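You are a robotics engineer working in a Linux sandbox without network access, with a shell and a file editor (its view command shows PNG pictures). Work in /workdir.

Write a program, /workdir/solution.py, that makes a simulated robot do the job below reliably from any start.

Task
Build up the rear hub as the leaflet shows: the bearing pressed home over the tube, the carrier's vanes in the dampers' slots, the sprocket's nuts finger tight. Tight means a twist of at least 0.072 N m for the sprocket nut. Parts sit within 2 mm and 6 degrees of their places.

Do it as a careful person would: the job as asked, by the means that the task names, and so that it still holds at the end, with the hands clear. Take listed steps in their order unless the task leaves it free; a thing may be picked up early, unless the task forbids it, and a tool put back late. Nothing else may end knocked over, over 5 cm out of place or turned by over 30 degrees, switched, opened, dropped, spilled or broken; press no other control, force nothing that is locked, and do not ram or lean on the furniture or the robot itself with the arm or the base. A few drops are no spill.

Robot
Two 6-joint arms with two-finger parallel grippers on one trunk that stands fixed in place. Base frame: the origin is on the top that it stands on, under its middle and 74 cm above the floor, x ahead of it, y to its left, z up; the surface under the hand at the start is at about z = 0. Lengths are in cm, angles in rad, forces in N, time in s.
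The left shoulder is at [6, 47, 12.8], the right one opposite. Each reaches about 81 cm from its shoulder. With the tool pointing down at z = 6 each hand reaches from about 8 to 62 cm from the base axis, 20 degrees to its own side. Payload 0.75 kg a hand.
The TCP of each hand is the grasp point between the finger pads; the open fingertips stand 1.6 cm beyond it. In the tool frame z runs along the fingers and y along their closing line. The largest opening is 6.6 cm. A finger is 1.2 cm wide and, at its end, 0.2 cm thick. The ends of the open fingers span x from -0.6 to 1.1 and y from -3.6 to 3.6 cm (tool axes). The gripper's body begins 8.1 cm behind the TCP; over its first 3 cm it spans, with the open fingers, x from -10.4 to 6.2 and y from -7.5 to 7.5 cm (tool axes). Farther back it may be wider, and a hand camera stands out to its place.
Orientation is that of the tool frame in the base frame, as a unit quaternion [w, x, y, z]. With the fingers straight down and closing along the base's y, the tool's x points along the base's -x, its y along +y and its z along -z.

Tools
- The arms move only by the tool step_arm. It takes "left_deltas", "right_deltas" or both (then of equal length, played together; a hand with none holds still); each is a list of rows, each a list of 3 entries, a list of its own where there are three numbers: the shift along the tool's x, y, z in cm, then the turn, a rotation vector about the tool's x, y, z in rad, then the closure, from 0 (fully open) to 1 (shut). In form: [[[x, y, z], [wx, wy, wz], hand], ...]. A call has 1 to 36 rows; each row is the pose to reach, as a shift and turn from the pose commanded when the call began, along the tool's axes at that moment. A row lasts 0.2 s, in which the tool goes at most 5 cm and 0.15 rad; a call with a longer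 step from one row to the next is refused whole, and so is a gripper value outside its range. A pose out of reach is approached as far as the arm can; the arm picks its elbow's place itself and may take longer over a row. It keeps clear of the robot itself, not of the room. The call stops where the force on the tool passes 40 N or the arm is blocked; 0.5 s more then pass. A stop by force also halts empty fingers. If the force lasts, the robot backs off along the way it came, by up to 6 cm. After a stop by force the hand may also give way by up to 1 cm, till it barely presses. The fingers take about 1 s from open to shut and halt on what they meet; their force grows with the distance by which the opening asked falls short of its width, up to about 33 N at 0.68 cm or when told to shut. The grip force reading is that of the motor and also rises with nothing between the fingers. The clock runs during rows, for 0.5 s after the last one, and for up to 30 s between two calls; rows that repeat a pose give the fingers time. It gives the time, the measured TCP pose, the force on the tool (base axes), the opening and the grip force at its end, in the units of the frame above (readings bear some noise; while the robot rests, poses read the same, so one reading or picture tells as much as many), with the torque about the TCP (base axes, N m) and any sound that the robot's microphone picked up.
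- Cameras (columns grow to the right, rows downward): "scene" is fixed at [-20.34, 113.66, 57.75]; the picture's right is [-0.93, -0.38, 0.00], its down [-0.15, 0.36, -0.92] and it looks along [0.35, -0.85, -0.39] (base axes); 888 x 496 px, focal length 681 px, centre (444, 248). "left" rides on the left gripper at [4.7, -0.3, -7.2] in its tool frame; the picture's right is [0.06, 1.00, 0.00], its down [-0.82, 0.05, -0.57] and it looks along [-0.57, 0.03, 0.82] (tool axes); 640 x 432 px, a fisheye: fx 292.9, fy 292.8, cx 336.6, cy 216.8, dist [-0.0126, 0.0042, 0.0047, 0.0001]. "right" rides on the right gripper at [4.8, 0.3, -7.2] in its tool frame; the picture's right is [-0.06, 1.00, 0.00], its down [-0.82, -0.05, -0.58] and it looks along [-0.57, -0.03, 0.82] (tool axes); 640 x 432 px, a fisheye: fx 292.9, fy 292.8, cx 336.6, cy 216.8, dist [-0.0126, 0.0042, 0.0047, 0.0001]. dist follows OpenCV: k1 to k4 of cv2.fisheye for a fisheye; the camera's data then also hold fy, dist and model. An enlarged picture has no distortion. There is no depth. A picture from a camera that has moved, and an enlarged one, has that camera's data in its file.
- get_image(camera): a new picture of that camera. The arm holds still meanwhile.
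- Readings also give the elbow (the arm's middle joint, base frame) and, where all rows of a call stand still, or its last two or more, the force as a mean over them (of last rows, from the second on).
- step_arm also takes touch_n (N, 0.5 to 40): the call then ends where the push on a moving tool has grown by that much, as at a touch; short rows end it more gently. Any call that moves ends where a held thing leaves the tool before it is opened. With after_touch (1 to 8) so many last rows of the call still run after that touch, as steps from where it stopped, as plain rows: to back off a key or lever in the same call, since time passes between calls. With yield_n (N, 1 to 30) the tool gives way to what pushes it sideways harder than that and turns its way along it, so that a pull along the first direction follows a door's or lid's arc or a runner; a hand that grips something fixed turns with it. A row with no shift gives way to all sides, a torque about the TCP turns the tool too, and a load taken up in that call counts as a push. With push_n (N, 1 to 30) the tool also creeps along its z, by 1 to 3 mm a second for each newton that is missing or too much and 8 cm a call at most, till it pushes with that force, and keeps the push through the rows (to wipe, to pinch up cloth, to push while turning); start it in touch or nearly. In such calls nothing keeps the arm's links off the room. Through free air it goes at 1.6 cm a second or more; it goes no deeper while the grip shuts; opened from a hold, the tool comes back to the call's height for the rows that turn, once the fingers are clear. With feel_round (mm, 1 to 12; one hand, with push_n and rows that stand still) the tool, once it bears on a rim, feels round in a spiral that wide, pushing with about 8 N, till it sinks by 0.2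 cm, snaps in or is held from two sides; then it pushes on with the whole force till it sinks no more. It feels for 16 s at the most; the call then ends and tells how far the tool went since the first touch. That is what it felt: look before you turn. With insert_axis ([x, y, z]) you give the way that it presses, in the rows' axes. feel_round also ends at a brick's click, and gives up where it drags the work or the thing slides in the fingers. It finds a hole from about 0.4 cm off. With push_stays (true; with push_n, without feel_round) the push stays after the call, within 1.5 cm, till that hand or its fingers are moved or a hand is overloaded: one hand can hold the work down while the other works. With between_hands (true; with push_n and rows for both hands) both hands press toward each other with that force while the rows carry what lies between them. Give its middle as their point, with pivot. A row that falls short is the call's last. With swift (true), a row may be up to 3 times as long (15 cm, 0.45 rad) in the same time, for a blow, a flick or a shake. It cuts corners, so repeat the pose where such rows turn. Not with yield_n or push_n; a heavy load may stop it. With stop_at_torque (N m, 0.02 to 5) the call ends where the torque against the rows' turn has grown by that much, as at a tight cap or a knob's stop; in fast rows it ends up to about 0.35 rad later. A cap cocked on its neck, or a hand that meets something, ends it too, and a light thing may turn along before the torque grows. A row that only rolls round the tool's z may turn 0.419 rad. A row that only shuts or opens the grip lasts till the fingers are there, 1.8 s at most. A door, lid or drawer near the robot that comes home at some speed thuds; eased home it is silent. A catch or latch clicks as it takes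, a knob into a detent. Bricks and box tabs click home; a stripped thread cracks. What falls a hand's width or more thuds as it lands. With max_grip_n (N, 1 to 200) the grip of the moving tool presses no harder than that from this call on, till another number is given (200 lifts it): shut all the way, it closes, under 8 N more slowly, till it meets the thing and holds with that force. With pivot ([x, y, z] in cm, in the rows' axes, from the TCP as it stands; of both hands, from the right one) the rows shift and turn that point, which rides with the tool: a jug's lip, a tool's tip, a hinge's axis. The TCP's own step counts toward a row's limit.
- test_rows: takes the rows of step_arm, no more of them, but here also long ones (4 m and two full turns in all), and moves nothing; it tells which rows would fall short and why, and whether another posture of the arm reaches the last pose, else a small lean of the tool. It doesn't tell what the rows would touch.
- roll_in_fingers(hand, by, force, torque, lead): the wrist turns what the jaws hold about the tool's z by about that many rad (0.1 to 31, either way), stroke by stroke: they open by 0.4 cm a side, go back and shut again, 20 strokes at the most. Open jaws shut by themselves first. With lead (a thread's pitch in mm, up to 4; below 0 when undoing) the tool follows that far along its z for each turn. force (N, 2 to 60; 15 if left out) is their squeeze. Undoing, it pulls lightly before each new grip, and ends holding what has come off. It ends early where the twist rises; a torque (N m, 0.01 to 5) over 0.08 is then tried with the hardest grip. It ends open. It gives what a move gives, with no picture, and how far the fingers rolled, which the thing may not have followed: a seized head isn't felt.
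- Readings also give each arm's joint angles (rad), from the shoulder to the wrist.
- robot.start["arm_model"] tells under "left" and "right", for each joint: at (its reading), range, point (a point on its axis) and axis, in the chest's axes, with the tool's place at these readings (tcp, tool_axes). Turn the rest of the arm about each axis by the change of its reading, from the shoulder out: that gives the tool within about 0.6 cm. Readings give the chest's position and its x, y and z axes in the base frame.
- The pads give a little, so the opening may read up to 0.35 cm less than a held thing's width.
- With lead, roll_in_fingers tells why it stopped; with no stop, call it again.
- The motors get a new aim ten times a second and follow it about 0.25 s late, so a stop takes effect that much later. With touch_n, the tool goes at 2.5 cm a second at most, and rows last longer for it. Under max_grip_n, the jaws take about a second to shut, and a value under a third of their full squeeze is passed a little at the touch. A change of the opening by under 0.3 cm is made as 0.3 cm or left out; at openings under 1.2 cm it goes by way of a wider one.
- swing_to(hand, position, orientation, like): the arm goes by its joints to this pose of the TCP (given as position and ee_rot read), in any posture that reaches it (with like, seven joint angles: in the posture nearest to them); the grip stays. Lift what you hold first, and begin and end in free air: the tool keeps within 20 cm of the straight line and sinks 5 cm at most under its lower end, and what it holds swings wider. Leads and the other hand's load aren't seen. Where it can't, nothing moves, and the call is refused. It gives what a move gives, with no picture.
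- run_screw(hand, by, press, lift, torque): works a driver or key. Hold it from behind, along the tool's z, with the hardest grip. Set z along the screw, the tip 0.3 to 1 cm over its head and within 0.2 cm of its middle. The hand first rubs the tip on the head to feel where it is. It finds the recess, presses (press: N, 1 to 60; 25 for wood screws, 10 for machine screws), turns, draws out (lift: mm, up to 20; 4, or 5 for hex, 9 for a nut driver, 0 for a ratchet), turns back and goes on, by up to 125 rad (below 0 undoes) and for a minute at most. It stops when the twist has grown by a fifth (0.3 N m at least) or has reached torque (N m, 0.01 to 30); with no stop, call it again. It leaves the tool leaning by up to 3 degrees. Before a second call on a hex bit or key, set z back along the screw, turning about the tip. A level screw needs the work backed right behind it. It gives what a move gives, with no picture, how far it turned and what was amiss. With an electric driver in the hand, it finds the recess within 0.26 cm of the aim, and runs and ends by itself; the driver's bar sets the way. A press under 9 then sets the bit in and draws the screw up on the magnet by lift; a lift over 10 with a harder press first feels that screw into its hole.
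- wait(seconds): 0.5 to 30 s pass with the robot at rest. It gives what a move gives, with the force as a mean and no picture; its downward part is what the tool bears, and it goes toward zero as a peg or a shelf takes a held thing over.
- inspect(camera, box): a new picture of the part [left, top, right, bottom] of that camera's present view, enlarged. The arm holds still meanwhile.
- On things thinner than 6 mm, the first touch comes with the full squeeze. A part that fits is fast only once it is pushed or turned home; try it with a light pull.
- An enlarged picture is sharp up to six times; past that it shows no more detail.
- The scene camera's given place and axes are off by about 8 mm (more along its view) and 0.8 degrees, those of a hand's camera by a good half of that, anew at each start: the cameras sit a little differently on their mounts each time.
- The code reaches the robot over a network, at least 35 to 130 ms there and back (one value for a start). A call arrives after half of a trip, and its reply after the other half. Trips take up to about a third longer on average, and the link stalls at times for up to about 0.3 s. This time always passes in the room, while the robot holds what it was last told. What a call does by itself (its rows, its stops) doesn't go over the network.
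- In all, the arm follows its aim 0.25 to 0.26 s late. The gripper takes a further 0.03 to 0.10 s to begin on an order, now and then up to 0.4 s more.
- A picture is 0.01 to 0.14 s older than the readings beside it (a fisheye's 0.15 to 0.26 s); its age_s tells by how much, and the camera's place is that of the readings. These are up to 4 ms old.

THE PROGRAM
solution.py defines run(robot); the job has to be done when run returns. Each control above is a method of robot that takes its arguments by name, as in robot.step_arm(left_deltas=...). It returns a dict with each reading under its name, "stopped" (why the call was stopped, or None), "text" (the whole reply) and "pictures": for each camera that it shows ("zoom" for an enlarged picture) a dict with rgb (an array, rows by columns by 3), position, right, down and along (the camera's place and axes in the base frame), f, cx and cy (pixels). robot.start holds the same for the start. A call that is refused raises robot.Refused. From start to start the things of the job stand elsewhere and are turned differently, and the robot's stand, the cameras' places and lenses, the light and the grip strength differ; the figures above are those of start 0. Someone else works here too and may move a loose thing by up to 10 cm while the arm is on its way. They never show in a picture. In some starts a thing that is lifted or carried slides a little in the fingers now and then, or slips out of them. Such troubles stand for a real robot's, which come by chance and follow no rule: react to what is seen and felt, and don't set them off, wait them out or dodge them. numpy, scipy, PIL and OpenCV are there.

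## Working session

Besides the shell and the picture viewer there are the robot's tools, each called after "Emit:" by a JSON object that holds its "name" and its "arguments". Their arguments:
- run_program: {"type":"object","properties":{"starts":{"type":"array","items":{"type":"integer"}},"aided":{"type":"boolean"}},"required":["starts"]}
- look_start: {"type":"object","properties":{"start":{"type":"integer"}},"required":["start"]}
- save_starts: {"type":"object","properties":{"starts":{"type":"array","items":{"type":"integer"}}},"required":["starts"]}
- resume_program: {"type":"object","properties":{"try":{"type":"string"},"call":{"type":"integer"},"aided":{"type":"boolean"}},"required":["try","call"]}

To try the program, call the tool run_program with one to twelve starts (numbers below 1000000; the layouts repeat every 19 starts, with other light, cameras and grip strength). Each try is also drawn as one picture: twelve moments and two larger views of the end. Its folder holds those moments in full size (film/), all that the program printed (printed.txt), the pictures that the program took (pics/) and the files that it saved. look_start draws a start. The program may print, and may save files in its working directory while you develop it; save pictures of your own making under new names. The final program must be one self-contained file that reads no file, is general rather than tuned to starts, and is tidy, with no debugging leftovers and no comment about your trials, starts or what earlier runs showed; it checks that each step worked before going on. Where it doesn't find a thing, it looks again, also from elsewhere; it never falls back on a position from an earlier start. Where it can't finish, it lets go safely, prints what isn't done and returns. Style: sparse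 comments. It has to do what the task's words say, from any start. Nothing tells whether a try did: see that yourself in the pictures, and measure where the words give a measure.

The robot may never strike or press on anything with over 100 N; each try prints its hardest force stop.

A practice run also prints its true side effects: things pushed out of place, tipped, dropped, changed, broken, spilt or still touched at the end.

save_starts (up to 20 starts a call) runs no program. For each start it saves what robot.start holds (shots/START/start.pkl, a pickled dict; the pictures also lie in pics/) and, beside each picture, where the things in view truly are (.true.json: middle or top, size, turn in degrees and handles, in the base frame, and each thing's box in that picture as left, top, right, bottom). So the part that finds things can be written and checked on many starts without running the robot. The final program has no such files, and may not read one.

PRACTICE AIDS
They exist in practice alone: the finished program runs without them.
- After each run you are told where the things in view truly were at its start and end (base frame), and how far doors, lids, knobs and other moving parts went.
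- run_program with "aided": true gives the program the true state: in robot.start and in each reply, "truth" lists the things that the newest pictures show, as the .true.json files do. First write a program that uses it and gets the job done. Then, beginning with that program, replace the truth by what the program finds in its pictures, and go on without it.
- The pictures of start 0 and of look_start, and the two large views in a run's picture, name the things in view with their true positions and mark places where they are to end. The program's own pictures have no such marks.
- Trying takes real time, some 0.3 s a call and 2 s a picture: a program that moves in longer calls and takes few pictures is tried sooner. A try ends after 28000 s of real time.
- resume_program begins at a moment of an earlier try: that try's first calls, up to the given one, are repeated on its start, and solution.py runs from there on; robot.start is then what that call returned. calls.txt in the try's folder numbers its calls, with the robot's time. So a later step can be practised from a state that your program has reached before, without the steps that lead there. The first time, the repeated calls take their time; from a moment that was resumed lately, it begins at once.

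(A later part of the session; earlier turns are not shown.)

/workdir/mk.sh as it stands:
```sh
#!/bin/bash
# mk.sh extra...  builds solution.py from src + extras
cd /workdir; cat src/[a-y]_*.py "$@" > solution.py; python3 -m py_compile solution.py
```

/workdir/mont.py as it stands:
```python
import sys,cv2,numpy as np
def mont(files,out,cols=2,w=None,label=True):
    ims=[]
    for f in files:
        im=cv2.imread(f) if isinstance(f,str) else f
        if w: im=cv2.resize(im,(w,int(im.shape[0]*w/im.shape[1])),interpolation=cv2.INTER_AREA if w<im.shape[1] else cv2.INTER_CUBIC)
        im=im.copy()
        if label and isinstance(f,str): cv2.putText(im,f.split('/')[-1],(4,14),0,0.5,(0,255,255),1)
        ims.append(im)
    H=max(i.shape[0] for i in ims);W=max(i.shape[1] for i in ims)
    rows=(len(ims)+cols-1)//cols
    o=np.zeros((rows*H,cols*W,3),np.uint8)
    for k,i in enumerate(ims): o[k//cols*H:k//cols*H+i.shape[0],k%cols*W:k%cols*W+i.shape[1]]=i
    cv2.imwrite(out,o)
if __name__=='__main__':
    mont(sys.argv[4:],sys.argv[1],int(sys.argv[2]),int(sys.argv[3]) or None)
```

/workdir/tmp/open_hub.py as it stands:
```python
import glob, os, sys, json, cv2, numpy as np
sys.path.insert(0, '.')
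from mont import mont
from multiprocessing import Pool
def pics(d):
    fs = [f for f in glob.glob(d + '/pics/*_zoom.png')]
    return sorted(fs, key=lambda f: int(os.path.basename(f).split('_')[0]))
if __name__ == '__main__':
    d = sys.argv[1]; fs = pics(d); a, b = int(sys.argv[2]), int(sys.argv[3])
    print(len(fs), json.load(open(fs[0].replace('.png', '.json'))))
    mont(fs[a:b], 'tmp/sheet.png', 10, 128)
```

```bash
cd /workdir && cat src/f_table.py src/g_grips.py; sed -n 55,97p src/h_bench.py
```

```text
# ---------------------------------------------------------------- what stands where

class Fit:
    """Where a part goes, in the frame of the part it goes on. Heights over its seat: where it is lined up, the highest
    at which it may have gone in, the highest at which it surely has, and the lowest to which it is taken."""

    def __init__(self, base, places, *heights):
        self.base, self.places = base, places
        self.entry, self.inside, self.sure, self.lowest = heights


FITS = {
    TUBE: Fit(HUB, turned(upright(z=1.05), 16), 5.1, 3.2, 3.2, 2.3),
    BEARING: Fit(HUB, turned(upright(z=SEAT), 16), 1.4, 1.03, 0.65, 0.45),
    DAMPER: Fit(HUB, [T @ upright(DAMPER_AXIS, 0, POCKET) for T in turned(frame(), 4)], 2.65, 1.25, 1.25, 0.8),
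    CARRIER: Fit(HUB, turned(upright(z=CARRIER_SEAT), 4), 1.9, 1.45, 1.45, 0.1),
    SPROCKET: Fit(CARRIER, turned(upright(z=PLATE), 4), 2.4, 1.3, 1.3, 0.8),
    NUT: Fit(CARRIER, [T for xy in STUDS for T in turned(upright(*xy, PLATE + SPROCKET.height + NUT_TRAVEL), 12)],
             0.95, 0.35, 0.35, -0.1),
}


def overturned(shape, pose):
    return pose @ frame((0, 0, shape.height), rot((PI, 0, 0)))


def right_way_up(shape, pose):
    return overturned(shape, pose) if shape.reversible and pose[2, 2] < 0 else pose


class Thing:
    """A part. Unless it is `askew` it stands upright at the height `rest`; once `dropped` it may lie any way.
    `room` is how far off the hub the hand needs it."""

    def __init__(self, shape, rest=0.0, pose=None):
        self.shape, self.rest, self.pose = shape, rest, pose
        self.known, self.fitted = pose is not None, shape is HUB
        self.askew = self.dropped = self.tight = False
        self.room = {NUT: 5.2, TUBE: 2.5, BEARING: 2.5, DAMPER: 1.5}.get(shape, 1.0)

    @property
    def middle(self):
        return put(self.pose, self.shape.middle)

    @property
    def xy(self):
        return self.middle[:2]

    @property
    def points(self):
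        return put(self.pose, self.shape.edges[:, :3])

    @property
    def top(self):
        return self.points[:, 2].max() if self.askew else self.rest + self.shape.height

    def bounds(self, margin=0.0):
        hull = drum(self.shape.radius + margin, self.shape.height + 2 * margin * self.askew) - UP * margin * self.askew
        hull[:, :2] = hull[:, :2].clip(-self.shape.box - margin, self.shape.box + margin)
        return put(self.pose, hull)

    def gap(self, points):
        return self.shape.gap(put(inv(self.pose), points))

    def seated(self, pose, seat):
        d, extent = offset(seat, pose), self.shape.extent
        return (norm(d[3:5]) < 0.45 and d[5] < 0.6 and norm(d[:2]) < min(0.15, 0.6 / extent)
                and (abs(d[2]) * extent < 0.6 or not self.shape.fold))

    def seat(self, base, place):
        self.pose, self.rest = base.pose @ place, base.rest + place[2, 3]
        self.known = self.fitted = True
        self.askew = self.dropped = False

    def lose(self, pose):
        self.pose, self.rest, self.dropped = pose, 0.0, True
        self.known = self.fitted = self.askew = False


class Table:
    """The things on the table, and finding them in pictures."""

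    def __init__(self, arms):
        self.arms, self.leaflet, self.doubted = arms, None, []
        self.hub, self.carrier, self.sprocket = Thing(HUB), Thing(CARRIER), Thing(SPROCKET, STAND.height)
        self.things = [self.hub, self.carrier, self.sprocket]
        self.things += [Thing(shape) for shape in [TUBE, BEARING] + [DAMPER, NUT] * 4]

    @property
    def crown(self):
        """The uppermost large part of the assembly."""
        return [t for t in (self.hub, self.carrier, self.sprocket) if t.fitted][-1]

    @property
    def stack(self):
        return [t for t in self.things if t.fitted]

    def loose(self, shape=None):
        return [t for t in self.things if not t.fitted and t.shape is not STAND and shape in (None, t.shape)]

    def standing(self, ignore=()):
        return [t for t in self.things if t.known and t not in ignore and all(t is not arm.load for arm in self.arms)]

    def seats(self, shape):
        """The places that are still free for a part of this shape."""
        base = self.hub if FITS[shape].base is HUB else self.carrier
        taken = [t for t in self.things if t.fitted and t.shape is shape]
        return base, [P for P in FITS[shape].places if all(apart(base.pose @ P, t.pose) > 2 for t in taken)]

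    def place(self, thing, pose):
        """Notes where a thing is; what is fitted together moves together."""
        if thing.pose is not None and thing.fitted:
            turn = wrap(heading(pose) - heading(thing.pose), 2 * PI / thing.shape.fold)
            change = upright(*pose[:3, 3], heading(thing.pose) + turn) @ inv(thing.pose)
            for part in self.stack:
                part.pose, part.known = change @ part.pose, True
        else:
            thing.pose, thing.known = pose, True

    def miss(self, thing):
        self.doubted.append((thing.shape, thing.pose))
        if thing.askew:
            thing.lose(thing.pose)
        for part in self.things:
            if part is thing or part.fitted and thing.fitted:
                part.known = False

    def off_fixtures(self, P, margin=1.5):
        """Whether these points keep off the leaflet, the robot's post and the arms' feet."""
        if self.leaflet is not None:
            x, y, z = put(inv(self.leaflet), P).T
            if ((x > 0.56 * z - 9.9 - margin) & (x < 10 + margin) & (abs(y) < 21 + margin) & (z < 26.5 + margin)).any():
                return False
        if (norm(P[:, :2], axis=1) < np.where(P[:, 2] < 8, 5.5, 3.5)).any():
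            return False
        low = P[P[:, 2] < 18, :2]
        return not any((norm(low - arm.links.shoulder[:2], axis=1) < 8).any() for arm in self.arms)

    def near(self, points, within, ignore=()):
        return [t for t in self.standing(ignore) if norm(points - t.middle, axis=-1).min() < t.shape.extent + within]

    def gap(self, points, ignore=(), most=1.2):
        """How far each of these points lies from the nearest thing."""
        return np.min([np.full(len(points), most)] + [t.gap(points) for t in self.near(points, most, ignore)], 0)

    def candidates(self, shape, rest, view, rough=False):
        """Matches of a shape wherever the picture shows something, best first."""
        step = 12 if shape.radius > 5 else 8 if shape.radius > 1 else 6
        sigma = (0.05, 0.05, 0.3, 2, 2, 1.5) if rough else (0.008, 0.008, 0.3 if shape.fold else 0.01, 1, 1, 0.2)
        reaches = (10, 7, 5, 3, 2, 1.5) if shape.radius > 5 else (4, 3, 2, 1.5)
        matches = []
        for x, y in view.clues(rest + shape.level, step, 300 if shape.radius > 5 else 25):
            if -8 < x < 72:
                C = inv(view.pose) @ upright(x, y, rest)
                starts = view.seek(shape, C, 0.55 * step, shape.turns, count=1 if shape.radius > 5 else 2)
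                matches += [view.fit(shape, D, sigma, reaches=reaches) for D in starts]
        return sorted((m for m in matches if m.score > 0.5 and m.samples > 0.2 * shape.detail), key=lambda m: -m.score)

    def large_sightings(self, views):
        """Finds hub, carrier and sprocket in pictures from cameras that aren't calibrated yet."""
        sightings = []
        for thing in (self.hub, self.carrier, self.sprocket):
            found = [(view, match) for view in views
                     for match in self.candidates(thing.shape, thing.rest, view, rough=True)[:1]]
            view, best = max(found, key=lambda entry: entry[1].score, default=(None, None))
            if best and best.score > 0.6:
                thing.pose, thing.known = levelled(view.pose @ best.pose, thing.rest), True
                sightings += [(v, thing, m) for v, m in found if apart(v.pose @ m.pose, thing.pose) < 9]
        return sightings

    def find_stand(self, views):
        """Finds which way the stand's rails run, from what shows of it through the sprocket."""
        def shows(pose):
            sigma = (0.005,) * 3 + (0.15,) * 3
            matches = [view.fit(STAND, C @ pose, sigma, [(SPROCKET, C @ self.sprocket.pose)], (4, 3, 2))
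                       for view in views for C in [inv(view.arm.camera(view.q))]]
            return sum(m.score * m.samples for m in matches)
        self.things.append(Thing(STAND, 0.0, max(turned(at_height(self.sprocket.pose, 0), 4)[:2], key=shows)))

    def find_leaflet(self, views):
        finds = []
        for view in views:
            view.pose = view.arm.camera(view.q)
            for x in range(44, 81, 6):
                for y in range(-30, 31, 6):
                    C = inv(view.pose) @ upright(x, y)
                    match = view.fit(LEAFLET, C, (0.006, 0.006, 0.1, 5, 5, 0.3), reaches=(30, 20, 14, 9, 6, 4, 2, 1.5))
                    finds.append((match.score * min(1, match.samples / 120), levelled(view.pose @ match.pose, 0)))
        score, pose = max(finds, key=lambda find: find[0])
        if score > 0.45:
            self.leaflet = pose

    def mask_fixtures(self, view):
        solids = [drum(5.5, 7), drum(3, 20)] + [drum(7.5, 3, arm.links.shoulder[:2]) for arm in self.arms]
        if self.leaflet is not None:
            corners = ((-10.3, 0), (10.3, 0), (-3, 13), (5.2, 26.8))
            solids.append(put(self.leaflet, [(x, y, z) for y in np.linspace(-21.7, 21.7, 9) for x, z in corners]))
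        for solid in solids:
            view.block(put(inv(view.pose), solid))

    def mask_known(self, view):
        """Masks all that is accounted for; a thing whose place shows bare table counts as missing."""
        C = inv(view.pose)
        self.mask_fixtures(view)
        if view.load:
            shape, D = view.load
            view.block(put(D, drum(shape.radius + 0.3, shape.height)))
        for thing in self.standing():
            outline = put(C, thing.bounds(0.5))
            if not thing.fitted and view.shows(view.pixels(outline)).all() and view.marks(outline) < 5:
                self.miss(thing)
        for thing in self.standing():
            view.block(put(C, thing.bounds(0.4)))

    def take_stock(self, views):
        """Looks for every missing thing among what the pictures show and isn't accounted for."""
        for view in views:
            view.pose = view.arm.camera(view.q)
            self.mask_known(view)
        for group in (LARGE, SMALL):
            missing = [t for t in [self.crown] + self.loose() if not (t.known or t.dropped) and t.shape in group]
            wanted = {(t.shape, rest) for t in missing for rest in ([t.rest] if t.fitted else [t.rest, 0.0])}
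            finds = [(self.merit(view, shape, match), shape, rest, view, match) for shape, rest in wanted
                     for view in views for match in self.candidates(shape, rest, view)]
            for merit, shape, rest, view, match in sorted(finds, key=lambda find: -find[0]):
                thing = next((t for t in missing if t.shape is shape and not t.known), None)
                if thing and merit > 0.55 and len(view.outline(shape, match.pose)[0]) > 0.7 * match.samples:
                    thing.rest = rest
                    self.place(thing, levelled(view.pose @ match.pose, rest))
                    for other in views:
                        other.block(put(inv(other.pose), thing.bounds(0.3)))

    def merit(self, view, shape, match):
        """A match counts for less if little of it shows, if it is part of something larger, or if it misled before."""
        C, pose = match.pose, view.pose @ match.pose
        shown = match.samples / len(view.unhidden(shape, C, shape.samples(inv(C)[:3, 3]), ()))
        inner, outer = (view.marks(put(C, drum(shape.radius + r, shape.height))) + 1 for r in (0.5, 1.8))
        alone = min(1, inner / outer + 0.3) if shape.radius < 5 else 1
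        doubts = sum(other is shape and apart(pose, T) < 1.5 for other, T in self.doubted)
        return match.score * min(1, shown + 0.15) ** (0.5 if shape.radius > 5 else 1) * alone * 0.88 ** doubts

    def guesses(self, shape, views, centre, spread):
        """Rough poses of a shape that lies any way on the table or on other things, likeliest first."""
        steps = np.arange(-spread, spread, shape.grain)
        heights = steps + centre[2]
        heights = heights[(heights > min(shape.radius, shape.height / 2) - 0.3) & (heights < 11 + shape.extent)]
        spots = np.stack(np.meshgrid(steps + centre[0], steps + centre[1], heights), -1).reshape(-1, 3)
        spots = spots[sum(view.busy(spots, 0.7 * shape.extent + 0.2) for view in views) >= 2]
        if not len(spots):
            return []
        room = np.minimum(self.gap(spots, most=shape.extent + 0.3), spots[:, 2])
        spots = spots[(room > -0.45) & (room < shape.extent + 0.3)]
        tiles, found = ((spots - centre + spread) // max(4, 1.8 * shape.extent)) @ (1, 100, 10000), []
        depths = (shape.attitudes[:, 2] @ (shape.middle - shape.edges[::4, :3]).T).max(1)
        for some in (spots[tiles == tile] for tile in np.unique(tiles)):
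            votes = views[0].votes(shape, some)
            for view in views[1:]:
                votes += view.votes(shape, some)
            votes[depths[:, None] > some[:, 2] + 0.3 + shape.grain] = -1
            for _ in range(10):
                i, j = np.unravel_index(votes.argmax(), votes.shape)
                found.append((votes[i, j], frame(some[j], shape.attitudes[i]) @ frame(-shape.middle)))
                alike = (shape.attitudes * shape.attitudes[i]).sum((1, 2)) > 2.88
                votes[np.ix_(alike, norm(some - some[j], axis=1) < 3 * shape.grain)] = -1
        return [pose for _, pose in sorted(found, key=lambda find: -find[0])[:60]]

    def judge(self, shape, views, pose):
        """Fits a shape to several pictures at once; returns how well it shows and rests there, and its pose."""
        near = self.near(pose[:3, 3], shape.extent + 5)
        others = [[(t.shape, inv(view.pose) @ t.pose) for t in near] for view in views]
        grain = shape.grain * views[0].f[0] / norm(views[0].pose[:3, 3] - pose[:3, 3])

        def measure(T, reach):
            return np.vstack([view.measure(shape, inv(view.pose) @ T, own, reach) for view, own in zip(views, others)])
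        sigma = (0.15, 0.15, 0.15 if shape.fold else 0.01, 0.5, 0.5, 0.5)
        pose = settle(measure, pose, sigma, np.geomspace(min(max(1.3 * grain, 6), 20), 3, 6)).pose
        matches = [view.fit(shape, inv(view.pose) @ pose, (0.01,) * 3 + (0.08,) * 3, own, (3, 2, 1.5))
                   for view, own in zip(views, others)]
        seen = sum(m.samples for m in matches) + 1
        points = put(pose, shape.edges[:, :3])
        room = np.minimum(self.gap(points), points[:, 2]).min()
        score = sum(m.score * m.samples for m in matches) / seen
        return (score - 0.25) * (seen / len(views) / shape.detail) ** 0.5 - 0.5 * max(abs(room) - 0.3, 0), pose

    def identify(self, shape, views, centre, spread, hints=()):
        """The best (merit, pose) of a shape near a place, in pictures taken from around it."""
        if not views:
            return 0, None
        for view in views:
            self.mask_fixtures(view)
            known = [(t.shape, inv(view.pose) @ t.pose) for t in self.near(centre, spread + shape.extent + 3)]
            for other, C in known:
                covers = [entry for entry in known if entry[1] is not C]
                match = view.fit(other, C, (0.003,) * 3 + (0.15,) * 3, covers)
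                view.rule_out(other, match.pose if match.score > 0.3 else C, covers)
        level = [view.pose @ match.pose for view in views[:2] for rest in (0, STAND.height, self.crown.top)
                 for match in self.candidates(shape, rest, view, rough=rest > 5)[:2]]
        poses = [*hints, *(T for T in level if apart(T, frame(centre)) < spread)]
        poses += self.guesses(shape, views, centre, spread)
        finds = sorted((self.judge(shape, views, pose) for pose in poses), key=lambda find: -find[0])
        if shape.radius > 5:
            spun = [pose @ upright(yaw=turn) for _, pose in finds[:4] for turn in shape.turns]
            finds += [self.judge(shape, views, pose) for pose in spun]
        return max(finds, key=lambda find: find[0], default=(0, None))

    def note_find(self, thing, pose):
        """Notes whether a part that has turned up is in a seat, stands on the table, or lies askew."""
        shape, (base, places) = thing.shape, self.seats(thing.shape)
        pose = right_way_up(shape, pose)
        thing.pose, thing.rest, thing.askew, thing.known, thing.dropped = pose, 0.0, True, True, False
        seats = [place for place in places if base.fitted and thing.seated(pose, base.pose @ place)]
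        if seats:
            thing.seat(base, seats[0])
        elif tilt(pose) * shape.extent < 0.25 and pose[2, 3] < 0.35:
            thing.pose, thing.askew = levelled(pose, 0), False
        else:
            lowest = thing.points[:, 2].min()
            thing.pose = raised(pose, -lowest) if lowest < 0.35 else pose


# ---------------------------------------------------------------- handling

RAIL = np.array([(x, y, h) for x in (-3.2, 2.4) for y in (-7.5, -3.7, 0, 3.7, 7.5) for h in (8, 10.5)])
HOUSING = np.array([(-6.4, y, h) for y in (-1.2, 1.2) for h in (7.7, 10.3)]
                   + [(x, y, h) for x in (6, 11.5) for y in (-2.3, 2.3) for h in (9.7, 15.5)]
                   + [(x, y, h) for x in (-3.3, 3.3) for y in (-3.3, 3.3) for h in (16, 24)])
FINGER = np.array([(x, y, h) for h in (0, 0.3, 0.7, 1.2, 1.8, 2.6, 3.6, 4.8, 6) for y in (0.1 * h, 0.2 + 0.48 * h)
                   for x in (-min(0.75 + 0.6 * h, 0.85 + 0.22 * h), -0.3, 0.13 + 0.38 * h)])


def hand_points(width):
    finger = FINGER + (0, width / 2, 0)
    return np.vstack([RAIL, HOUSING, finger, finger * (1, -1, 1)])


def slant(H):
    """The way up, per unit of height, that keeps between the open fingers."""
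    along = UP - H[:3, 1] * H[2, 1]
    return along / max(along[2], 0.3)


class Grip:
    """A way to hold a part: the hand's pose in the part's frame, the width held and the opening to come with."""

    def __init__(self, pose, width, opening, cost=0.0):
        self.pose, self.width, self.opening, self.cost = pose, width, opening, cost


@cache
def upright_grips(shape):
    """Grips on a standing part that also serve for fitting it."""
    jaws = {
        TUBE: [(upright(z=3.4), 1.55, 3.4, 0)],
        BEARING: [(upright(z=0.7), 3.55, 5.2, 0)],
        DAMPER: [entry for s in (-1, 1) for flip in (0, PI) for entry in (
            (upright(-0.14, 1.72 * s, 1.55, 0.443 * s + PI / 2 + flip), 2.98, 4.8, 0),
            (upright(0.42, 2.15 * s, 1.7, flip), 3.05, 3.8, 3))],
        CARRIER: [(upright(z=3.35, yaw=k * PI / 12), 3.5, 5.0, 0) for k in range(6)],
        SPROCKET: [(upright(3.46, 0, 0.2, s * PI / 2), 1.15, 2.0, 0) for s in (-1, 1)],
        NUT: [(upright(z=0.42, yaw=PI / 2), NUT_FLATS, 2.8, 0)],
        HUB: [(upright(z=6.2, yaw=k * PI / 12), 4.7, 6.4, 0) for k in range(6)]
        + [(upright(6.1, 0, 5.1, s * PI / 2), 0.55, 2.2, 3) for s in (-1, 1)],
    }[shape]
    return [Grip(T @ leaning(lean) @ frame((0.2 if shape is NUT else 0.25, 0, 0)), width, opening, cost + 4 * abs(lean))
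            for T, width, opening, cost in jaws for lean in (0, 0.15, -0.15, 0.3, -0.3, 0.5, -0.5, 0.7)]


@cache
def all_round_grips(shape):
    """Grips from every side, for a part that lies askew."""
    def faces(x, y, z):
        return frame((x, y, z), rot((PI / 2, 0, 0)))
    jaws = {
        TUBE: [(upright(z=z), 1.55, 0) for z in (1.1, 2.4, 3.7)] + [(faces(0, 0, 2.4), 4.7, 3)],
        BEARING: [(upright(z=0.6), 3.55, 0), (upright(z=0.75), 3.55, 0.5), (faces(1.2, 0, 0.6), 1.1, 2)],
        DAMPER: [entry for s in (-1, 1) for entry in (
            (upright(-0.14, 1.72 * s, 1.5, 0.443 * s + PI / 2), 2.98, 0), (upright(0.42, 2.15 * s, 1.5), 3.05, 2),
            (faces(0.1, 1.7 * s, 1.2), 2.3, 1), (faces(0.4, 2.7 * s, 1.2), 2.3, 2))],
        CARRIER: [(upright(z=3.9, yaw=k * PI / 12), 3.47, 0) for k in range(6)]
        + [(upright(3.5, 0, 0.6), 0.7, 3), (faces(4.2, 4.2, 1.45), 1.6, 3), (faces(5.5, 2.3, 1.45), 1.6, 3)],
        SPROCKET: [(upright(3.46, 0, 0.3, PI / 2), 1.12, 0),
                   (faces(6.4, 0, 0.3), 0.5, 3), (faces(4.3, 4.3, 0.3), 0.5, 3)],
        NUT: [(upright(z=0.7, yaw=PI / 2), NUT_FLATS, 0), (upright(z=0.45), 1.55, 1),
              (upright(z=0.2, yaw=PI / 2), 1.6, 2), (faces(0, 0, 0.52), 0.95, 2)],
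    }[shape]
    grips = [Grip(T @ leaning(lean) @ upright(0, 0, -depth, flip) @ frame((0.28, 0, 0)), width, width + gape,
                  cost + 2 * (0.6 - depth) + 1.5 * (1.4 - gape))
             for T, width, cost in jaws for lean in np.arange(24) * PI / 12 for flip in (0, PI)
             for depth in (0.6, 0.25, -0.1) for gape in (1.4, 0.8)]
    return [grip for grip in grips if shape.gap(put(grip.pose, hand_points(grip.width + 0.15))).min() > -0.06
            and shape.gap(put(grip.pose, hand_points(grip.opening))).min() > 0.15]
                    least, best = cost, (thing, arm, grip, pose)
        return best

    def can_close(self, H, grip, thing):
        """Whether the fingers get to the thing from above without meeting another."""
        return H[2, 2] > 0.5 and self.gap(put(H, hand_points(grip.width + 0.3)), [thing]).min() > 0.08

    def beneath(self, thing):
        """An upright thing itself and what it rests on."""
        stand = [t for t in self.things if t.shape is STAND and thing.rest == STAND.height]
        return [] if thing.askew else [thing] + stand

    @staticmethod
    def clearance(thing, H):
        """How far over its grip the hand stops to look."""
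        return min(thing.top - H[2, 3], 3.0) + 2.8 + 0.5 * thing.shape.radius

    def headroom(self, arm, H):
        """The height at which hand and load pass safely over this spot; an empty hand allows for a shifted hub."""
        P, margin = put(H, hand_points(arm.width)), 1.7
        if arm.load:
            P = np.vstack([P, put(H @ arm.held, arm.load.shape.edges[::3, :3])])
            margin += 0.15 * arm.load.shape.radius
        lifts = [(self.crown.top if not self.crown.known else 0.6 if arm.load else 5.5) - P[:, 2].min()]
        for t in self.standing():
            girth = (t.shape.extent if t.askew else t.shape.radius) + (12.5 if t.fitted and not arm.load else 2.5)
            lifts.append((t.top - P[:, 2] - 1.3 * np.maximum(norm(P[:, :2] - t.xy, axis=1) - girth, 0)).max())
        return H[2, 3] + max(lifts) + margin

    def route(self, arm, *stops):
        """Poses along these stops; a load is kept as low as it may be."""
        poses = [stops[0]]
        for stop in stops[1:]:
            poses += arm.path(poses[-1], stop, 3.0 if arm.load else 4.0)
        ends = (stops[0], stops[-1])
        least = [max(end[2, 3] - 1.3 * apart(H, end) for end in ends) if arm.load else H[2, 3] for H in poses]
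        return [at_height(H, max(z, self.headroom(arm, H))) for H, z in zip(poses, least)]

    def drive(self, arm, goal):
        start, P = arm.hand, hand_points(arm.width)
        poses = self.route(arm, start, goal)
        for reach in (46, 38, 30):
            if all(self.off_fixtures(put(H, P), 1.0) and arm.reaches(H) for H in poses[2:-2]):
```

```bash
cd /workdir && rm -rf src_v10 && cp -r src src_v10 && ./mk.sh && md5sum solution.py && grep -c "dev only" solution.py; tail -16 solution.py
```

```text
e685a130ec0d92fdb14bcf7798052f2b  solution.py
0
        for arm in self.arms:
            self.park(arm)


def run(robot):
    job = Job(robot)
    steps = [('finding the parts', job.survey), ('tube', job.insert, TUBE), ('bearing', job.insert, BEARING),
             ('pressing the bearing', job.press_bearing),
             *((f'damper {n}', job.insert, DAMPER, n) for n in range(1, 5)),
             ('carrier', job.insert, CARRIER), ('sprocket', job.insert, SPROCKET),
             *((f'nut {n}', job.fit_nut, n) for n in range(1, 5)), ('centring the carrier', job.centre_carrier)]
    for k, step in enumerate(steps):
        if not job.attempt(*step):
            print('Not done:', ', '.join(name for name, *_ in steps[k:]))
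            break
    job.attempt('clearing the hands', job.stand_down)
```

Emit:
{"name": "run_program", "arguments": {"starts": [600,601,602,603,604,605,606,607,608,609,610,611]}}

```text
start 600: the program ran to its end; ended at 1242 s after 737 calls; force stops 0; side effects: none; picture: runs/056_start600/film.png
truly, at the start (base frame, cm): rear wheel hub middle [30.0, -5.1, 3.5], turned -86.0 degrees; distance tube middle [38.4, -43.3, 2.4], turned 158.0 degrees; rubber damper middle [21.8, -19.2, 1.2], turned 24.0 degrees; rubber damper middle [21.5, -31.2, 1.2], turned -180.0 degrees; rubber damper middle [43.9, -7.6, 1.2], turned 159.0 degrees; rubber damper middle [22.4, -40.8, 1.2], turned -70.0 degrees; sprocket carrier middle [44.2, -23.7, 2.3], turned 36.0 degrees; rear sprocket middle [39.5, 16.0, 2.5], turned -90.0 degrees; wheel bearing middle [39.1, -37.7, 0.6], turned 180.0 degrees; sprocket nut middle [19.0, -0.6, 0.5], turned -120.0 degrees; sprocket nut middle [52.6, 5.3, 0.5], turned -4.0 degrees; sprocket nut middle [15.4, -0.6, 0.5], turned 110.0 degrees; sprocket nut middle [27.6, 31.5, 0.5], turned 124.0 degrees; leaflet middle [66.3, -1.7, 13.3], turned -89.0 degrees
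truly, at the end (base frame, cm): rear wheel hub middle [22.1, -1.5, 3.5], turned -82.0 degrees; distance tube middle [22.1, -1.4, 3.4], turned -130.0 degrees; rubber damper middle [22.6, -5.3, 5.8], turned -82.0 degrees; rubber damper middle [21.6, 2.3, 5.8], turned 98.0 degrees; rubber damper middle [18.3, -2.1, 5.8], turned -172.0 degrees; rubber damper middle [26.0, -1.0, 5.8], turned 8.0 degrees; sprocket carrier middle [22.1, -1.5, 7.7], turned 98.0 degrees; rear sprocket middle [22.1, -1.4, 8.0], turned -172.0 degrees; wheel bearing middle [22.1, -1.5, 6.5], turned -106.0 degrees; sprocket nut middle [19.4, -5.0, 8.8], turned 179.0 degrees; sprocket nut middle [25.7, -4.2, 8.8], turned -120.0 degrees; sprocket nut middle [18.5, 1.3, 8.8], turned 62.0 degrees; sprocket nut middle [24.8, 2.1, 8.8], turned 159.0 degrees
damper 1: the hand does not get to its place

start 601: the program ran to its end; ended at 1183 s after 685 calls; force stops 0; side effects: none; picture: runs/056_start601/film.png
truly, at the start (base frame, cm): rear wheel hub middle [32.9, 3.6, 3.5], turned 92.0 degrees; distance tube middle [31.1, -33.2, 2.4], turned -149.0 degrees; rubber damper middle [45.7, -34.7, 1.2], turned 89.0 degrees; rubber damper middle [19.6, -13.0, 1.2], turned -8.0 degrees; rubber damper middle [21.0, -29.3, 1.2], turned -55.0 degrees; rubber damper middle [40.5, -40.8, 1.2], turned 89.0 degrees; sprocket carrier middle [31.9, -15.6, 2.3], turned -78.0 degrees; rear sprocket middle [34.5, 21.0, 2.5], turned -90.0 degrees; wheel bearing middle [20.3, 0.4, 0.6], turned 46.0 degrees; sprocket nut middle [15.7, 22.7, 0.5], turned -117.0 degrees; sprocket nut middle [14.8, 1.0, 0.5], turned 144.0 degrees; sprocket nut middle [34.6, 28.4, 0.5], turned 147.0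 degrees; sprocket nut middle [21.9, 6.4, 0.5], turned -68.0 degrees; leaflet middle [57.5, -6.3, 13.3], turned -80.0 degrees
truly, at the end (base frame, cm): rear wheel hub middle [23.2, -1.3, 3.5], turned 97.0 degrees; distance tube middle [23.1, -1.3, 3.4], turned -108.0 degrees; rubber damper middle [22.8, 2.5, 5.8], turned 97.0 degrees; rubber damper middle [27.1, -0.8, 5.8], turned 6.0 degrees; rubber damper middle [23.7, -5.1, 5.8], turned -83.0 degrees; rubber damper middle [19.3, -1.7, 5.8], turned -173.0 degrees; sprocket carrier middle [23.3, -1.3, 7.7], turned -83.0 degrees; rear sprocket middle [23.2, -1.3, 8.0], turned -173.0 degrees; wheel bearing middle [23.2, -1.3, 6.5], turned 49.0 degrees; sprocket nut middle [20.5, -4.8, 8.8], turned -137.0 degrees; sprocket nut middle [26.0, 2.3, 8.8], turned 150.0 degrees; sprocket nut middle [26.8, -4.0, 8.8], turned 148.0 degrees; sprocket nut middle [19.7, 1.5, 8.8], turned -176.0 degrees
tube: the bearing is not where it was

start 602: the program ran to its end; ended at 1076 s after 625 calls; force stops 0; side effects: none; picture: runs/056_start602/film.png
truly, at the start (base frame, cm): rear wheel hub middle [19.3, -0.2, 3.5], turned 176.0 degrees; distance tube middle [5.5, -7.6, 2.4], turned 60.0 degrees; rubber damper middle [47.4, -37.0, 1.2], turned -77.0 degrees; rubber damper middle [35.0, -36.6, 1.2], turned -162.0 degrees; rubber damper middle [41.1, -18.0, 1.2], turned 111.0 degrees; rubber damper middle [23.7, -30.5, 1.2], turned -132.0 degrees; sprocket carrier middle [44.3, -2.8, 2.3], turned -151.0 degrees; rear sprocket middle [39.5, 26.0, 2.5], turned -90.0 degrees; wheel bearing middle [21.9, -13.5, 0.6], turned -117.0 degrees; sprocket nut middle [23.4, 25.9, 0.5], turned 176.0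 degrees; sprocket nut middle [42.7, 40.9, 0.5], turned 16.0 degrees; sprocket nut middle [27.1, 26.6, 0.5], turned 117.0 degrees; sprocket nut middle [26.1, 32.8, 0.5], turned 144.0 degrees; leaflet middle [67.2, 6.6, 13.3], turned -90.0 degrees
truly, at the end (base frame, cm): rear wheel hub middle [19.2, -0.4, 3.5], turned 176.0 degrees; distance tube middle [19.2, -0.4, 3.4], turned 26.0 degrees; rubber damper middle [23.2, -0.6, 5.8], turned -4.0 degrees; rubber damper middle [19.5, 3.4, 5.8], turned 87.0 degrees; rubber damper middle [15.5, -0.1, 5.8], turned 176.0 degrees; rubber damper middle [19.1, -4.2, 5.8], turned -94.0 degrees; sprocket carrier middle [19.2, -0.4, 7.7], turned -93.0 degrees; rear sprocket middle [19.2, -0.3, 8.0], turned 177.0 degrees; wheel bearing middle [19.2, -0.4, 6.5], turned -122.0 degrees; sprocket nut middle [16.2, 3.0, 8.8], turned 138.0 degrees; sprocket nut middle [22.6, 2.6, 8.8], turned -39.0 degrees; sprocket nut middle [15.9, -3.4, 8.8], turned 78.0 degrees; sprocket nut middle [22.2, -3.7, 8.8], turned 147.0 degrees

start 603: the program ran to its end; ended at 1184 s after 694 calls; force stops 0; side effects: none; picture: runs/056_start603/film.png
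truly, at the start (base frame, cm): rear wheel hub middle [25.8, -7.9, 3.5], turned 112.0 degrees; distance tube middle [16.9, -21.1, 2.4], turned 180.0 degrees; rubber damper middle [24.0, -38.6, 1.2], turned -100.0 degrees; rubber damper middle [36.2, -39.9, 1.2], turned -42.0 degrees; rubber damper middle [20.6, -47.1, 1.2], turned 106.0 degrees; rubber damper middle [37.6, -59.9, 1.2], turned -14.0 degrees; sprocket carrier middle [34.2, -25.8, 2.3], turned 178.0 degrees; rear sprocket middle [34.5, 11.0, 2.5], turned -90.0 degrees; wheel bearing middle [5.5, -26.6, 0.6], turned -72.0 degrees; sprocket nut middle [22.8, 16.6, 0.5], turned 21.0 degrees; sprocket nut middle [18.8, 25.5, 0.5], turned -95.0 degrees; sprocket nut middle [39.4, -13.5, 0.5], turned 166.0 degrees; sprocket nut middle [40.2, -3.0, 0.5], turned -93.0 degrees; leaflet middle [54.4, -6.5, 13.3], turned -90.0 degrees
truly, at the end (base frame, cm): rear wheel hub middle [20.9, -1.7, 3.5], turned 111.0 degrees; distance tube middle [20.9, -1.7, 3.4], turned 153.0 degrees; rubber damper middle [22.3, -5.2, 5.8], turned -69.0 degrees; rubber damper middle [24.6, -0.2, 5.8], turned 21.0 degrees; sprocket carrier middle [20.9, -1.7, 7.7], turned -159.0 degrees; rear sprocket middle [20.9, -1.7, 8.0], turned -68.0 degrees; sprocket nut middle [16.8, 0.1, 8.8], turned 14.0 degrees; sprocket nut middle [22.7, 2.4, 8.8], turned -29.0 degrees; sprocket nut middle [19.1, -5.8, 8.8], turned 166.0 degrees; sprocket nut middle [25.0, -3.5, 8.8], turned 137.0 degrees
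tube: the fingers have not got the hub
tube: the hub is not where it was
tube: the tube slipped out of the fingers

start 604: the program ran to its end; ended at 1451 s after 783 calls; force stops 0; side effects: none; picture: runs/056_start604/film.png
truly, at the start (base frame, cm): rear wheel hub middle [34.0, 0.1, 3.5], turned 91.0 degrees; distance tube middle [26.3, 10.5, 2.4], turned -97.0 degrees; rubber damper middle [40.8, -31.4, 1.2], turned 115.0 degrees; rubber damper middle [17.9, -31.9, 1.2], turned 69.0 degrees; rubber damper middle [11.7, -13.9, 1.2], turned 96.0 degrees; rubber damper middle [38.1, -41.0, 1.2], turned -53.0 degrees; sprocket carrier middle [40.0, -18.4, 2.3], turned 83.0 degrees; rear sprocket middle [39.5, 21.0, 2.5], turned -90.0 degrees; wheel bearing middle [48.4, -5.9, 0.6], turned 140.0 degrees; sprocket nut middle [23.1, 27.8, 0.5], turned -106.0 degrees; sprocket nut middle [18.3, 9.3, 0.5], turned 147.0 degrees; sprocket nut middle [22.7, -0.6, 0.5], turned -95.0 degrees; sprocket nut middle [47.1, 1.9, 0.5], turned 151.0 degrees; leaflet middle [67.4, 5.9, 13.3], turned -91.0 degrees
truly, at the end (base frame, cm): rear wheel hub middle [22.8, -2.8, 3.5], turned 82.0 degrees; distance tube middle [22.7, -2.9, 3.4], turned -101.0 degrees; rubber damper middle [19.0, -2.2, 5.8], turned 172.0 degrees; rubber damper middle [23.4, 1.0, 5.8], turned 82.0 degrees; rubber damper middle [26.7, -3.4, 5.8], turned -8.0 degrees; sprocket carrier middle [22.8, -2.8, 7.7], turned 82.0 degrees; rear sprocket middle [22.8, -2.8, 8.0], turned 172.0 degrees; sprocket nut middle [20.1, 0.8, 8.8], turned 174.0 degrees; sprocket nut middle [19.2, -5.5, 8.8], turned 135.0 degrees; sprocket nut middle [26.4, -0.1, 8.8], turned -163.0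 degrees; sprocket nut middle [25.5, -6.4, 8.8], turned 135.0 degrees
damper 3: the damper is not in its seat
damper 3: the fingers have not got the damper
damper 3: the damper slipped out of the fingers
damper 3: the damper is not where it was

start 605: the program ran to its end; ended at 1547 s after 819 calls; force stops 0; side effects: none; picture: runs/056_start605/film.png
truly, at the start (base frame, cm): rear wheel hub middle [31.7, 10.5, 3.5], turned -91.0 degrees; distance tube middle [46.1, 17.4, 2.4], turned -43.0 degrees; rubber damper middle [31.4, -38.8, 1.2], turned -91.0 degrees; rubber damper middle [29.3, -13.2, 1.2], turned -50.0 degrees; rubber damper middle [35.7, -27.5, 1.2], turned -150.0 degrees; rubber damper middle [59.6, -26.0, 1.2], turned -37.0 degrees; sprocket carrier middle [43.0, -8.2, 2.3], turned -88.0 degrees; rear sprocket middle [39.5, 31.0, 2.5], turned -90.0 degrees; wheel bearing middle [14.7, -8.4, 0.6], turned 29.0 degrees; sprocket nut middle [20.7, 12.4, 0.5], turned -149.0 degrees; sprocket nut middle [21.0, 31.5, 0.5], turned 105.0 degrees; sprocket nut middle [44.9, 46.3, 0.5], turned -72.0 degrees; sprocket nut middle [9.1, 29.2, 0.5], turned -98.0 degrees; leaflet middle [64.6, 9.3, 13.3], turned -94.0 degrees
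truly, at the end (base frame, cm): rear wheel hub middle [23.4, -1.0, 3.5], turned -89.0 degrees; distance tube middle [23.4, -1.1, 3.4], turned -66.0 degrees; rubber damper middle [19.5, -1.0, 5.8], turned -179.0 degrees; rubber damper middle [27.3, -0.8, 5.8], turned 1.0 degrees; rubber damper middle [23.3, 3.0, 5.8], turned 91.0 degrees; sprocket carrier middle [23.4, -1.0, 7.7], turned -89.0 degrees; rear sprocket middle [23.4, -0.9, 8.0], turned -89.0 degrees; wheel bearing middle [23.4, -1.0, 6.5], turned 55.0 degrees; sprocket nut middle [26.7, -4.1, 8.8], turned -157.0 degrees; sprocket nut middle [26.6, 2.3, 8.8], turned 85.0 degrees; sprocket nut middle [20.3, -4.2, 8.8], turned -158.0 degrees; sprocket nut middle [20.2, 2.2, 8.8], turned -97.0 degrees
tube: the fingers have not got the hub
tube: the hub is not where it was
damper 2: the damper slipped out of the fingers
sprocket: the sprocket slipped out of the fingers

start 606: the program ran to its end; ended at 1153 s after 691 calls; force stops 0; side effects: none; picture: runs/056_start606/film.png
truly, at the start (base frame, cm): rear wheel hub middle [27.1, 7.1, 3.5], turned -6.0 degrees; distance tube middle [17.5, 18.7, 2.4], turned -109.0 degrees; rubber damper middle [52.3, -38.6, 1.2], turned 159.0 degrees; rubber damper middle [25.2, -34.0, 1.2], turned -123.0 degrees; rubber damper middle [35.9, -32.9, 1.2], turned 10.0 degrees; rubber damper middle [21.9, -23.5, 1.2], turned 176.0 degrees; sprocket carrier middle [40.9, -18.3, 2.3], turned -95.0 degrees; rear sprocket middle [39.5, 26.0, 2.5], turned -90.0 degrees; wheel bearing middle [22.8, -8.9, 0.6], turned -60.0 degrees; sprocket nut middle [21.4, 37.6, 0.5], turned 116.0 degrees; sprocket nut middle [14.9, 7.0, 0.5], turned 78.0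 degrees; sprocket nut middle [52.7, 23.5, 0.5], turned 93.0 degrees; sprocket nut middle [25.8, 23.1, 0.5], turned 143.0 degrees; leaflet middle [61.7, -1.6, 13.3], turned -87.0 degrees
truly, at the end (base frame, cm): rear wheel hub middle [23.9, -2.3, 3.5], turned -21.0 degrees; distance tube middle [23.9, -2.3, 3.4], turned -103.0 degrees; rubber damper middle [22.6, -5.9, 5.8], turned -110.0 degrees; rubber damper middle [27.6, -3.5, 5.8], turned -19.0 degrees; rubber damper middle [25.2, 1.4, 5.8], turned 70.0 degrees; rubber damper middle [20.2, -0.9, 5.8], turned 160.0 degrees; sprocket carrier middle [23.9, -2.2, 7.7], turned -110.0 degrees; rear sprocket middle [23.9, -2.2, 8.0], turned 159.0 degrees; wheel bearing middle [23.9, -2.3, 6.5], turned -60.0 degrees; sprocket nut middle [22.0, 1.9, 8.8], turned 63.0 degrees; sprocket nut middle [19.8, -4.1, 8.8], turned 62.0 degrees; sprocket nut middle [25.8, -6.3, 8.8], turned 89.0 degrees; sprocket nut middle [28.0, -0.3, 8.8], turned 106.0 degrees
damper 3: the damper is not where it was

start 607: the program ran to its end; ended at 1224 s after 704 calls; force stops 0; side effects: none; picture: runs/056_start607/film.png
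truly, at the start (base frame, cm): rear wheel hub middle [40.1, -2.6, 3.5], turned -9.0 degrees; distance tube middle [33.2, -47.1, 2.4], turned -108.0 degrees; rubber damper middle [14.5, -12.7, 1.2], turned 136.0 degrees; rubber damper middle [24.7, -25.1, 1.2], turned -34.0 degrees; rubber damper middle [41.4, -37.0, 1.2], turned 85.0 degrees; rubber damper middle [24.8, -36.9, 1.2], turned 158.0 degrees; sprocket carrier middle [41.9, -20.2, 2.3], turned -6.0 degrees; rear sprocket middle [39.5, 16.0, 2.5], turned -90.0 degrees; wheel bearing middle [42.6, -53.1, 0.6], turned 18.0 degrees; sprocket nut middle [22.5, -3.5, 0.5], turned -87.0 degrees; sprocket nut middle [23.6, 4.1, 0.5], turned -121.0 degrees; sprocket nut middle [9.1, 10.2, 0.5], turned 53.0 degrees; sprocket nut middle [26.9, -2.7, 0.5], turned 166.0 degrees; leaflet middle [65.8, -7.4, 13.3], turned -86.0 degrees
truly, at the end (base frame, cm): rear wheel hub middle [22.4, -0.4, 3.5], turned -12.0 degrees; distance tube middle [22.4, -0.4, 3.4], turned -26.0 degrees; rubber damper middle [21.7, -4.2, 5.8], turned -101.0 degrees; rubber damper middle [26.2, -1.2, 5.8], turned -11.0 degrees; rubber damper middle [23.2, 3.4, 5.8], turned 79.0 degrees; rubber damper middle [18.6, 0.3, 5.8], turned 169.0 degrees; sprocket carrier middle [22.5, -0.4, 7.7], turned -11.0 degrees; rear sprocket middle [22.5, -0.4, 8.0], turned 169.0 degrees; wheel bearing middle [22.4, -0.4, 6.5], turned 93.0 degrees; sprocket nut middle [20.0, 3.3, 8.8], turned -4.0 degrees; sprocket nut middle [25.0, -4.2, 8.8], turned -175.0 degrees; sprocket nut middle [26.2, 2.1, 8.8], turned 39.0 degrees; sprocket nut middle [18.7, -2.9, 8.8], turned 162.0 degrees

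start 608: the program ran to its end; ended at 1297 s after 770 calls; force stops 0; side effects: none; picture: runs/056_start608/film.png
truly, at the start (base frame, cm): rear wheel hub middle [18.5, 12.8, 3.5], turned -74.0 degrees; distance tube middle [13.0, -8.6, 2.4], turned -28.0 degrees; rubber damper middle [33.8, 3.6, 1.2], turned 88.0 degrees; rubber damper middle [43.2, -25.4, 1.2], turned -170.0 degrees; rubber damper middle [20.3, -9.3, 1.2], turned -175.0 degrees; rubber damper middle [19.3, -19.1, 1.2], turned 21.0 degrees; sprocket carrier middle [34.4, -8.1, 2.3], turned 16.0 degrees; rear sprocket middle [34.5, 31.0, 2.5], turned -90.0 degrees; wheel bearing middle [12.2, -0.6, 0.6], turned 30.0 degrees; sprocket nut middle [40.8, 13.2, 0.5], turned -57.0 degrees; sprocket nut middle [24.0, 36.5, 0.5], turned 72.0 degrees; sprocket nut middle [26.9, 26.0, 0.5], turned 120.0 degrees; sprocket nut middle [41.7, 22.3, 0.5], turned 8.0 degrees; leaflet middle [57.9, 3.2, 13.3], turned -96.0 degrees
truly, at the end (base frame, cm): rear wheel hub middle [20.4, 0.3, 3.5], turned -90.0 degrees; distance tube middle [20.4, 0.2, 3.4], turned -50.0 degrees; rubber damper middle [20.4, 4.1, 5.8], turned 91.0 degrees; rubber damper middle [20.5, -3.6, 5.8], turned -89.0 degrees; rubber damper middle [16.6, 0.3, 5.8], turned -179.0 degrees; rubber damper middle [24.3, 0.3, 5.8], turned 1.0 degrees; sprocket carrier middle [20.3, 0.2, 7.7], turned 1.0 degrees; rear sprocket middle [20.4, 0.2, 8.0], turned -180.0 degrees; wheel bearing middle [20.4, 0.3, 6.5], turned -55.0 degrees; sprocket nut middle [17.1, 3.4, 8.8], turned -98.0 degrees; sprocket nut middle [23.5, 3.4, 8.8], turned 23.0 degrees; sprocket nut middle [23.6, -2.9, 8.8], turned -35.0 degrees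; sprocket nut middle [17.2, -3.0, 8.8], turned -82.0 degrees
bearing: the bearing is not in its seat

start 609: the program ran to its end; ended at 1548 s after 833 calls; force stops 0; side effects: none; picture: runs/056_start609/film.png
truly, at the start (base frame, cm): rear wheel hub middle [29.2, 9.0, 3.5], turned -88.0 degrees; distance tube middle [15.8, 1.5, 2.4], turned -160.0 degrees; rubber damper middle [10.2, -20.0, 1.2], turned -155.0 degrees; rubber damper middle [7.1, -9.9, 1.2], turned 23.0 degrees; rubber damper middle [42.2, -19.3, 1.2], turned -36.0 degrees; rubber damper middle [35.6, -28.7, 1.2], turned -87.0 degrees; sprocket carrier middle [27.7, -12.7, 2.3], turned -77.0 degrees; rear sprocket middle [29.5, 26.0, 2.5], turned -90.0 degrees; wheel bearing middle [19.6, -34.3, 0.6], turned -117.0 degrees; sprocket nut middle [8.4, 32.2, 0.5], turned -35.0 degrees; sprocket nut middle [7.0, 5.1, 0.5], turned 94.0 degrees; sprocket nut middle [10.9, 8.5, 0.5], turned 78.0 degrees; sprocket nut middle [19.9, 36.7, 0.5], turned -11.0 degrees; leaflet middle [52.5, 7.6, 13.3], turned -89.0 degrees
truly, at the end (base frame, cm): rear wheel hub middle [21.0, 0.8, 3.5], turned -107.0 degrees; rubber damper middle [22.2, 4.4, 5.8], turned 73.0 degrees; sprocket carrier middle [21.0, 0.8, 7.7], turned -18.0 degrees; rear sprocket middle [21.0, 0.8, 8.0], turned -107.0 degrees; sprocket nut middle [19.0, 4.8, 8.8], turned -74.0 degrees; sprocket nut middle [23.0, -3.3, 8.8], turned 156.0 degrees; sprocket nut middle [25.0, 2.8, 8.8], turned 8.0 degrees; sprocket nut middle [17.0, -1.3, 8.8], turned -53.0 degrees
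tube: the tube slipped out of the fingers
tube: the hub is not where it was
tube: stopped in row 18 (left hand): the held thing left the tool; the commanded pose is now the measured one
tube: the hub is not where it was
sprocket: the sprocket slipped out of the fingers
sprocket: the sprocket slipped out of the fingers
sprocket: the sprocket slipped out of the fingers
sprocket: the sprocket slipped out of the fingers

start 610: the program ran to its end; ended at 1203 s after 669 calls; force stops 0; side effects: none; picture: runs/056_start610/film.png
truly, at the start (base frame, cm): rear wheel hub middle [30.7, -7.5, 3.5], turned -89.0 degrees; distance tube middle [40.2, -21.7, 2.4], turned 91.0 degrees; rubber damper middle [13.8, 1.3, 1.2], turned -133.0 degrees; rubber damper middle [6.7, -14.9, 1.2], turned 125.0 degrees; rubber damper middle [31.7, -27.0, 1.2], turned 114.0 degrees; rubber damper middle [43.7, -15.1, 1.2], turned -17.0 degrees; sprocket carrier middle [50.5, -38.1, 2.3], turned -155.0 degrees; rear sprocket middle [34.5, 21.0, 2.5], turned -90.0 degrees; wheel bearing middle [14.1, 10.5, 0.6], turned 68.0 degrees; sprocket nut middle [39.9, 7.5, 0.5], turned 57.0 degrees; sprocket nut middle [33.4, 7.9, 0.5], turned 147.0 degrees; sprocket nut middle [47.6, 1.1, 0.5], turned -96.0 degrees; sprocket nut middle [8.2, 24.8, 0.5], turned 106.0 degrees; leaflet middle [61.7, 4.4, 13.3], turned -87.0 degrees
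truly, at the end (base frame, cm): rear wheel hub middle [20.2, 0.0, 3.5], turned -75.0 degrees; distance tube middle [20.3, 0.0, 3.4], turned 125.0 degrees; rubber damper middle [16.4, -1.0, 5.8], turned -166.0 degrees; rubber damper middle [19.2, 3.7, 5.8], turned 104.0 degrees; rubber damper middle [23.9, 0.9, 5.8], turned 14.0 degrees; sprocket carrier middle [20.2, 0.0, 7.7], turned -76.0 degrees; rear sprocket middle [20.2, 0.0, 8.0], turned -165.0 degrees; wheel bearing middle [20.2, 0.0, 6.5], turned 56.0 degrees; sprocket nut middle [17.9, -3.8, 8.8], turned -7.0 degrees; sprocket nut middle [16.3, 2.3, 8.8], turned 51.0 degrees; sprocket nut middle [22.5, 3.9, 8.8], turned -113.0 degrees; sprocket nut middle [24.0, -2.3, 8.8], turned 10.0 degrees
bearing: the bearing is not in its seat

start 611: the program ran to its end; ended at 1207 s after 706 calls; force stops 0; side effects: none; picture: runs/056_start611/film.png
truly, at the start (base frame, cm): rear wheel hub middle [38.1, -6.7, 3.5], turned -86.0 degrees; distance tube middle [18.9, -40.2, 2.4], turned -139.0 degrees; rubber damper middle [21.2, -12.0, 1.2], turned 30.0 degrees; rubber damper middle [13.7, -27.3, 1.2], turned -137.0 degrees; rubber damper middle [32.1, -44.4, 1.2], turned 145.0 degrees; rubber damper middle [43.1, -42.6, 1.2], turned -24.0 degrees; sprocket carrier middle [32.1, -26.4, 2.3], turned -88.0 degrees; rear sprocket middle [34.5, 11.0, 2.5], turned -90.0 degrees; wheel bearing middle [20.4, 7.0, 0.6], turned -113.0 degrees; sprocket nut middle [44.0, 12.6, 0.5], turned 75.0 degrees; sprocket nut middle [18.7, -4.5, 0.5], turned 8.0 degrees; sprocket nut middle [14.1, -17.6, 0.5], turned 151.0 degrees; sprocket nut middle [36.5, 23.5, 0.5], turned -96.0 degrees;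 leaflet middle [57.5, -12.7, 13.3], turned -92.0 degrees
truly, at the end (base frame, cm): rear wheel hub middle [20.1, -0.6, 3.5], turned -93.0 degrees; distance tube middle [20.1, -0.6, 3.4], turned -106.0 degrees; rubber damper middle [20.4, 3.2, 5.8], turned 86.0 degrees; rubber damper middle [19.9, -4.4, 5.8], turned -93.0 degrees; rubber damper middle [16.3, -0.3, 5.8], turned 177.0 degrees; rubber damper middle [24.0, -0.8, 5.8], turned -4.0 degrees; sprocket carrier middle [20.2, -0.6, 7.7], turned -93.0 degrees; rear sprocket middle [20.2, -0.6, 8.0], turned -93.0 degrees; wheel bearing middle [20.1, -0.6, 6.5], turned -116.0 degrees; sprocket nut middle [23.1, -4.0, 8.8], turned 77.0 degrees; sprocket nut middle [23.5, 2.4, 8.8], turned 4.0 degrees; sprocket nut middle [17.2, 2.7, 8.8], turned 166.0 degrees; sprocket nut middle [16.8, -3.6, 8.8], turned -103.0 degrees
tube: the damper is not where it was
nut 2: stopped in row 3 (right hand): the held thing left the tool; the commanded pose is now the measured one
nut 2: the hand does not get to its place
```

```bash
cd /workdir; cat tmp/open2.py; PYTHONPATH=.:tmp:$PYTHONPATH python3 tmp/open2.py 056
```

```text
import glob, os, sys, cv2, numpy as np
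sys.path.insert(0, '.'); sys.path.insert(0, 'tmp')
from mont import mont
from open_hub import pics
out = []
for d in sorted(glob.glob('runs/%s_start*' % sys.argv[1])):
    best = None
    for f in pics(d):
        im = cv2.imread(f).astype(float)
        red = (im[..., 2] > 1.7 * im[..., 1]) & (im[..., 2] > 1.7 * im[..., 0]) & (im[..., 2] > 70)
        if red.sum() > 7000: best = f
    im = cv2.resize(cv2.imread(best), (320, 320), interpolation=cv2.INTER_AREA)
    cv2.putText(im, d[-3:] + ' ' + os.path.basename(best)[:3], (4, 16), 0, 0.6, (0, 255, 255), 2); out.append(im)
mont(out, 'tmp/open.png', 4, label=False)
out = []
for d in sorted(glob.glob('runs/%s_start*' % sys.argv[1])):
    im = cv2.imread(sorted(glob.glob(d + '/film/*.png'))[-1]); h, w = im.shape[:2]
    im = cv2.resize(im, (426, int(426 * h / w)), interpolation=cv2.INTER_AREA)
    cv2.putText(im, d[-3:], (4, 16), 0, 0.6, (0, 255, 255), 2); out.append(im)
mont(out, 'tmp/ends.png', 3, label=False)
```

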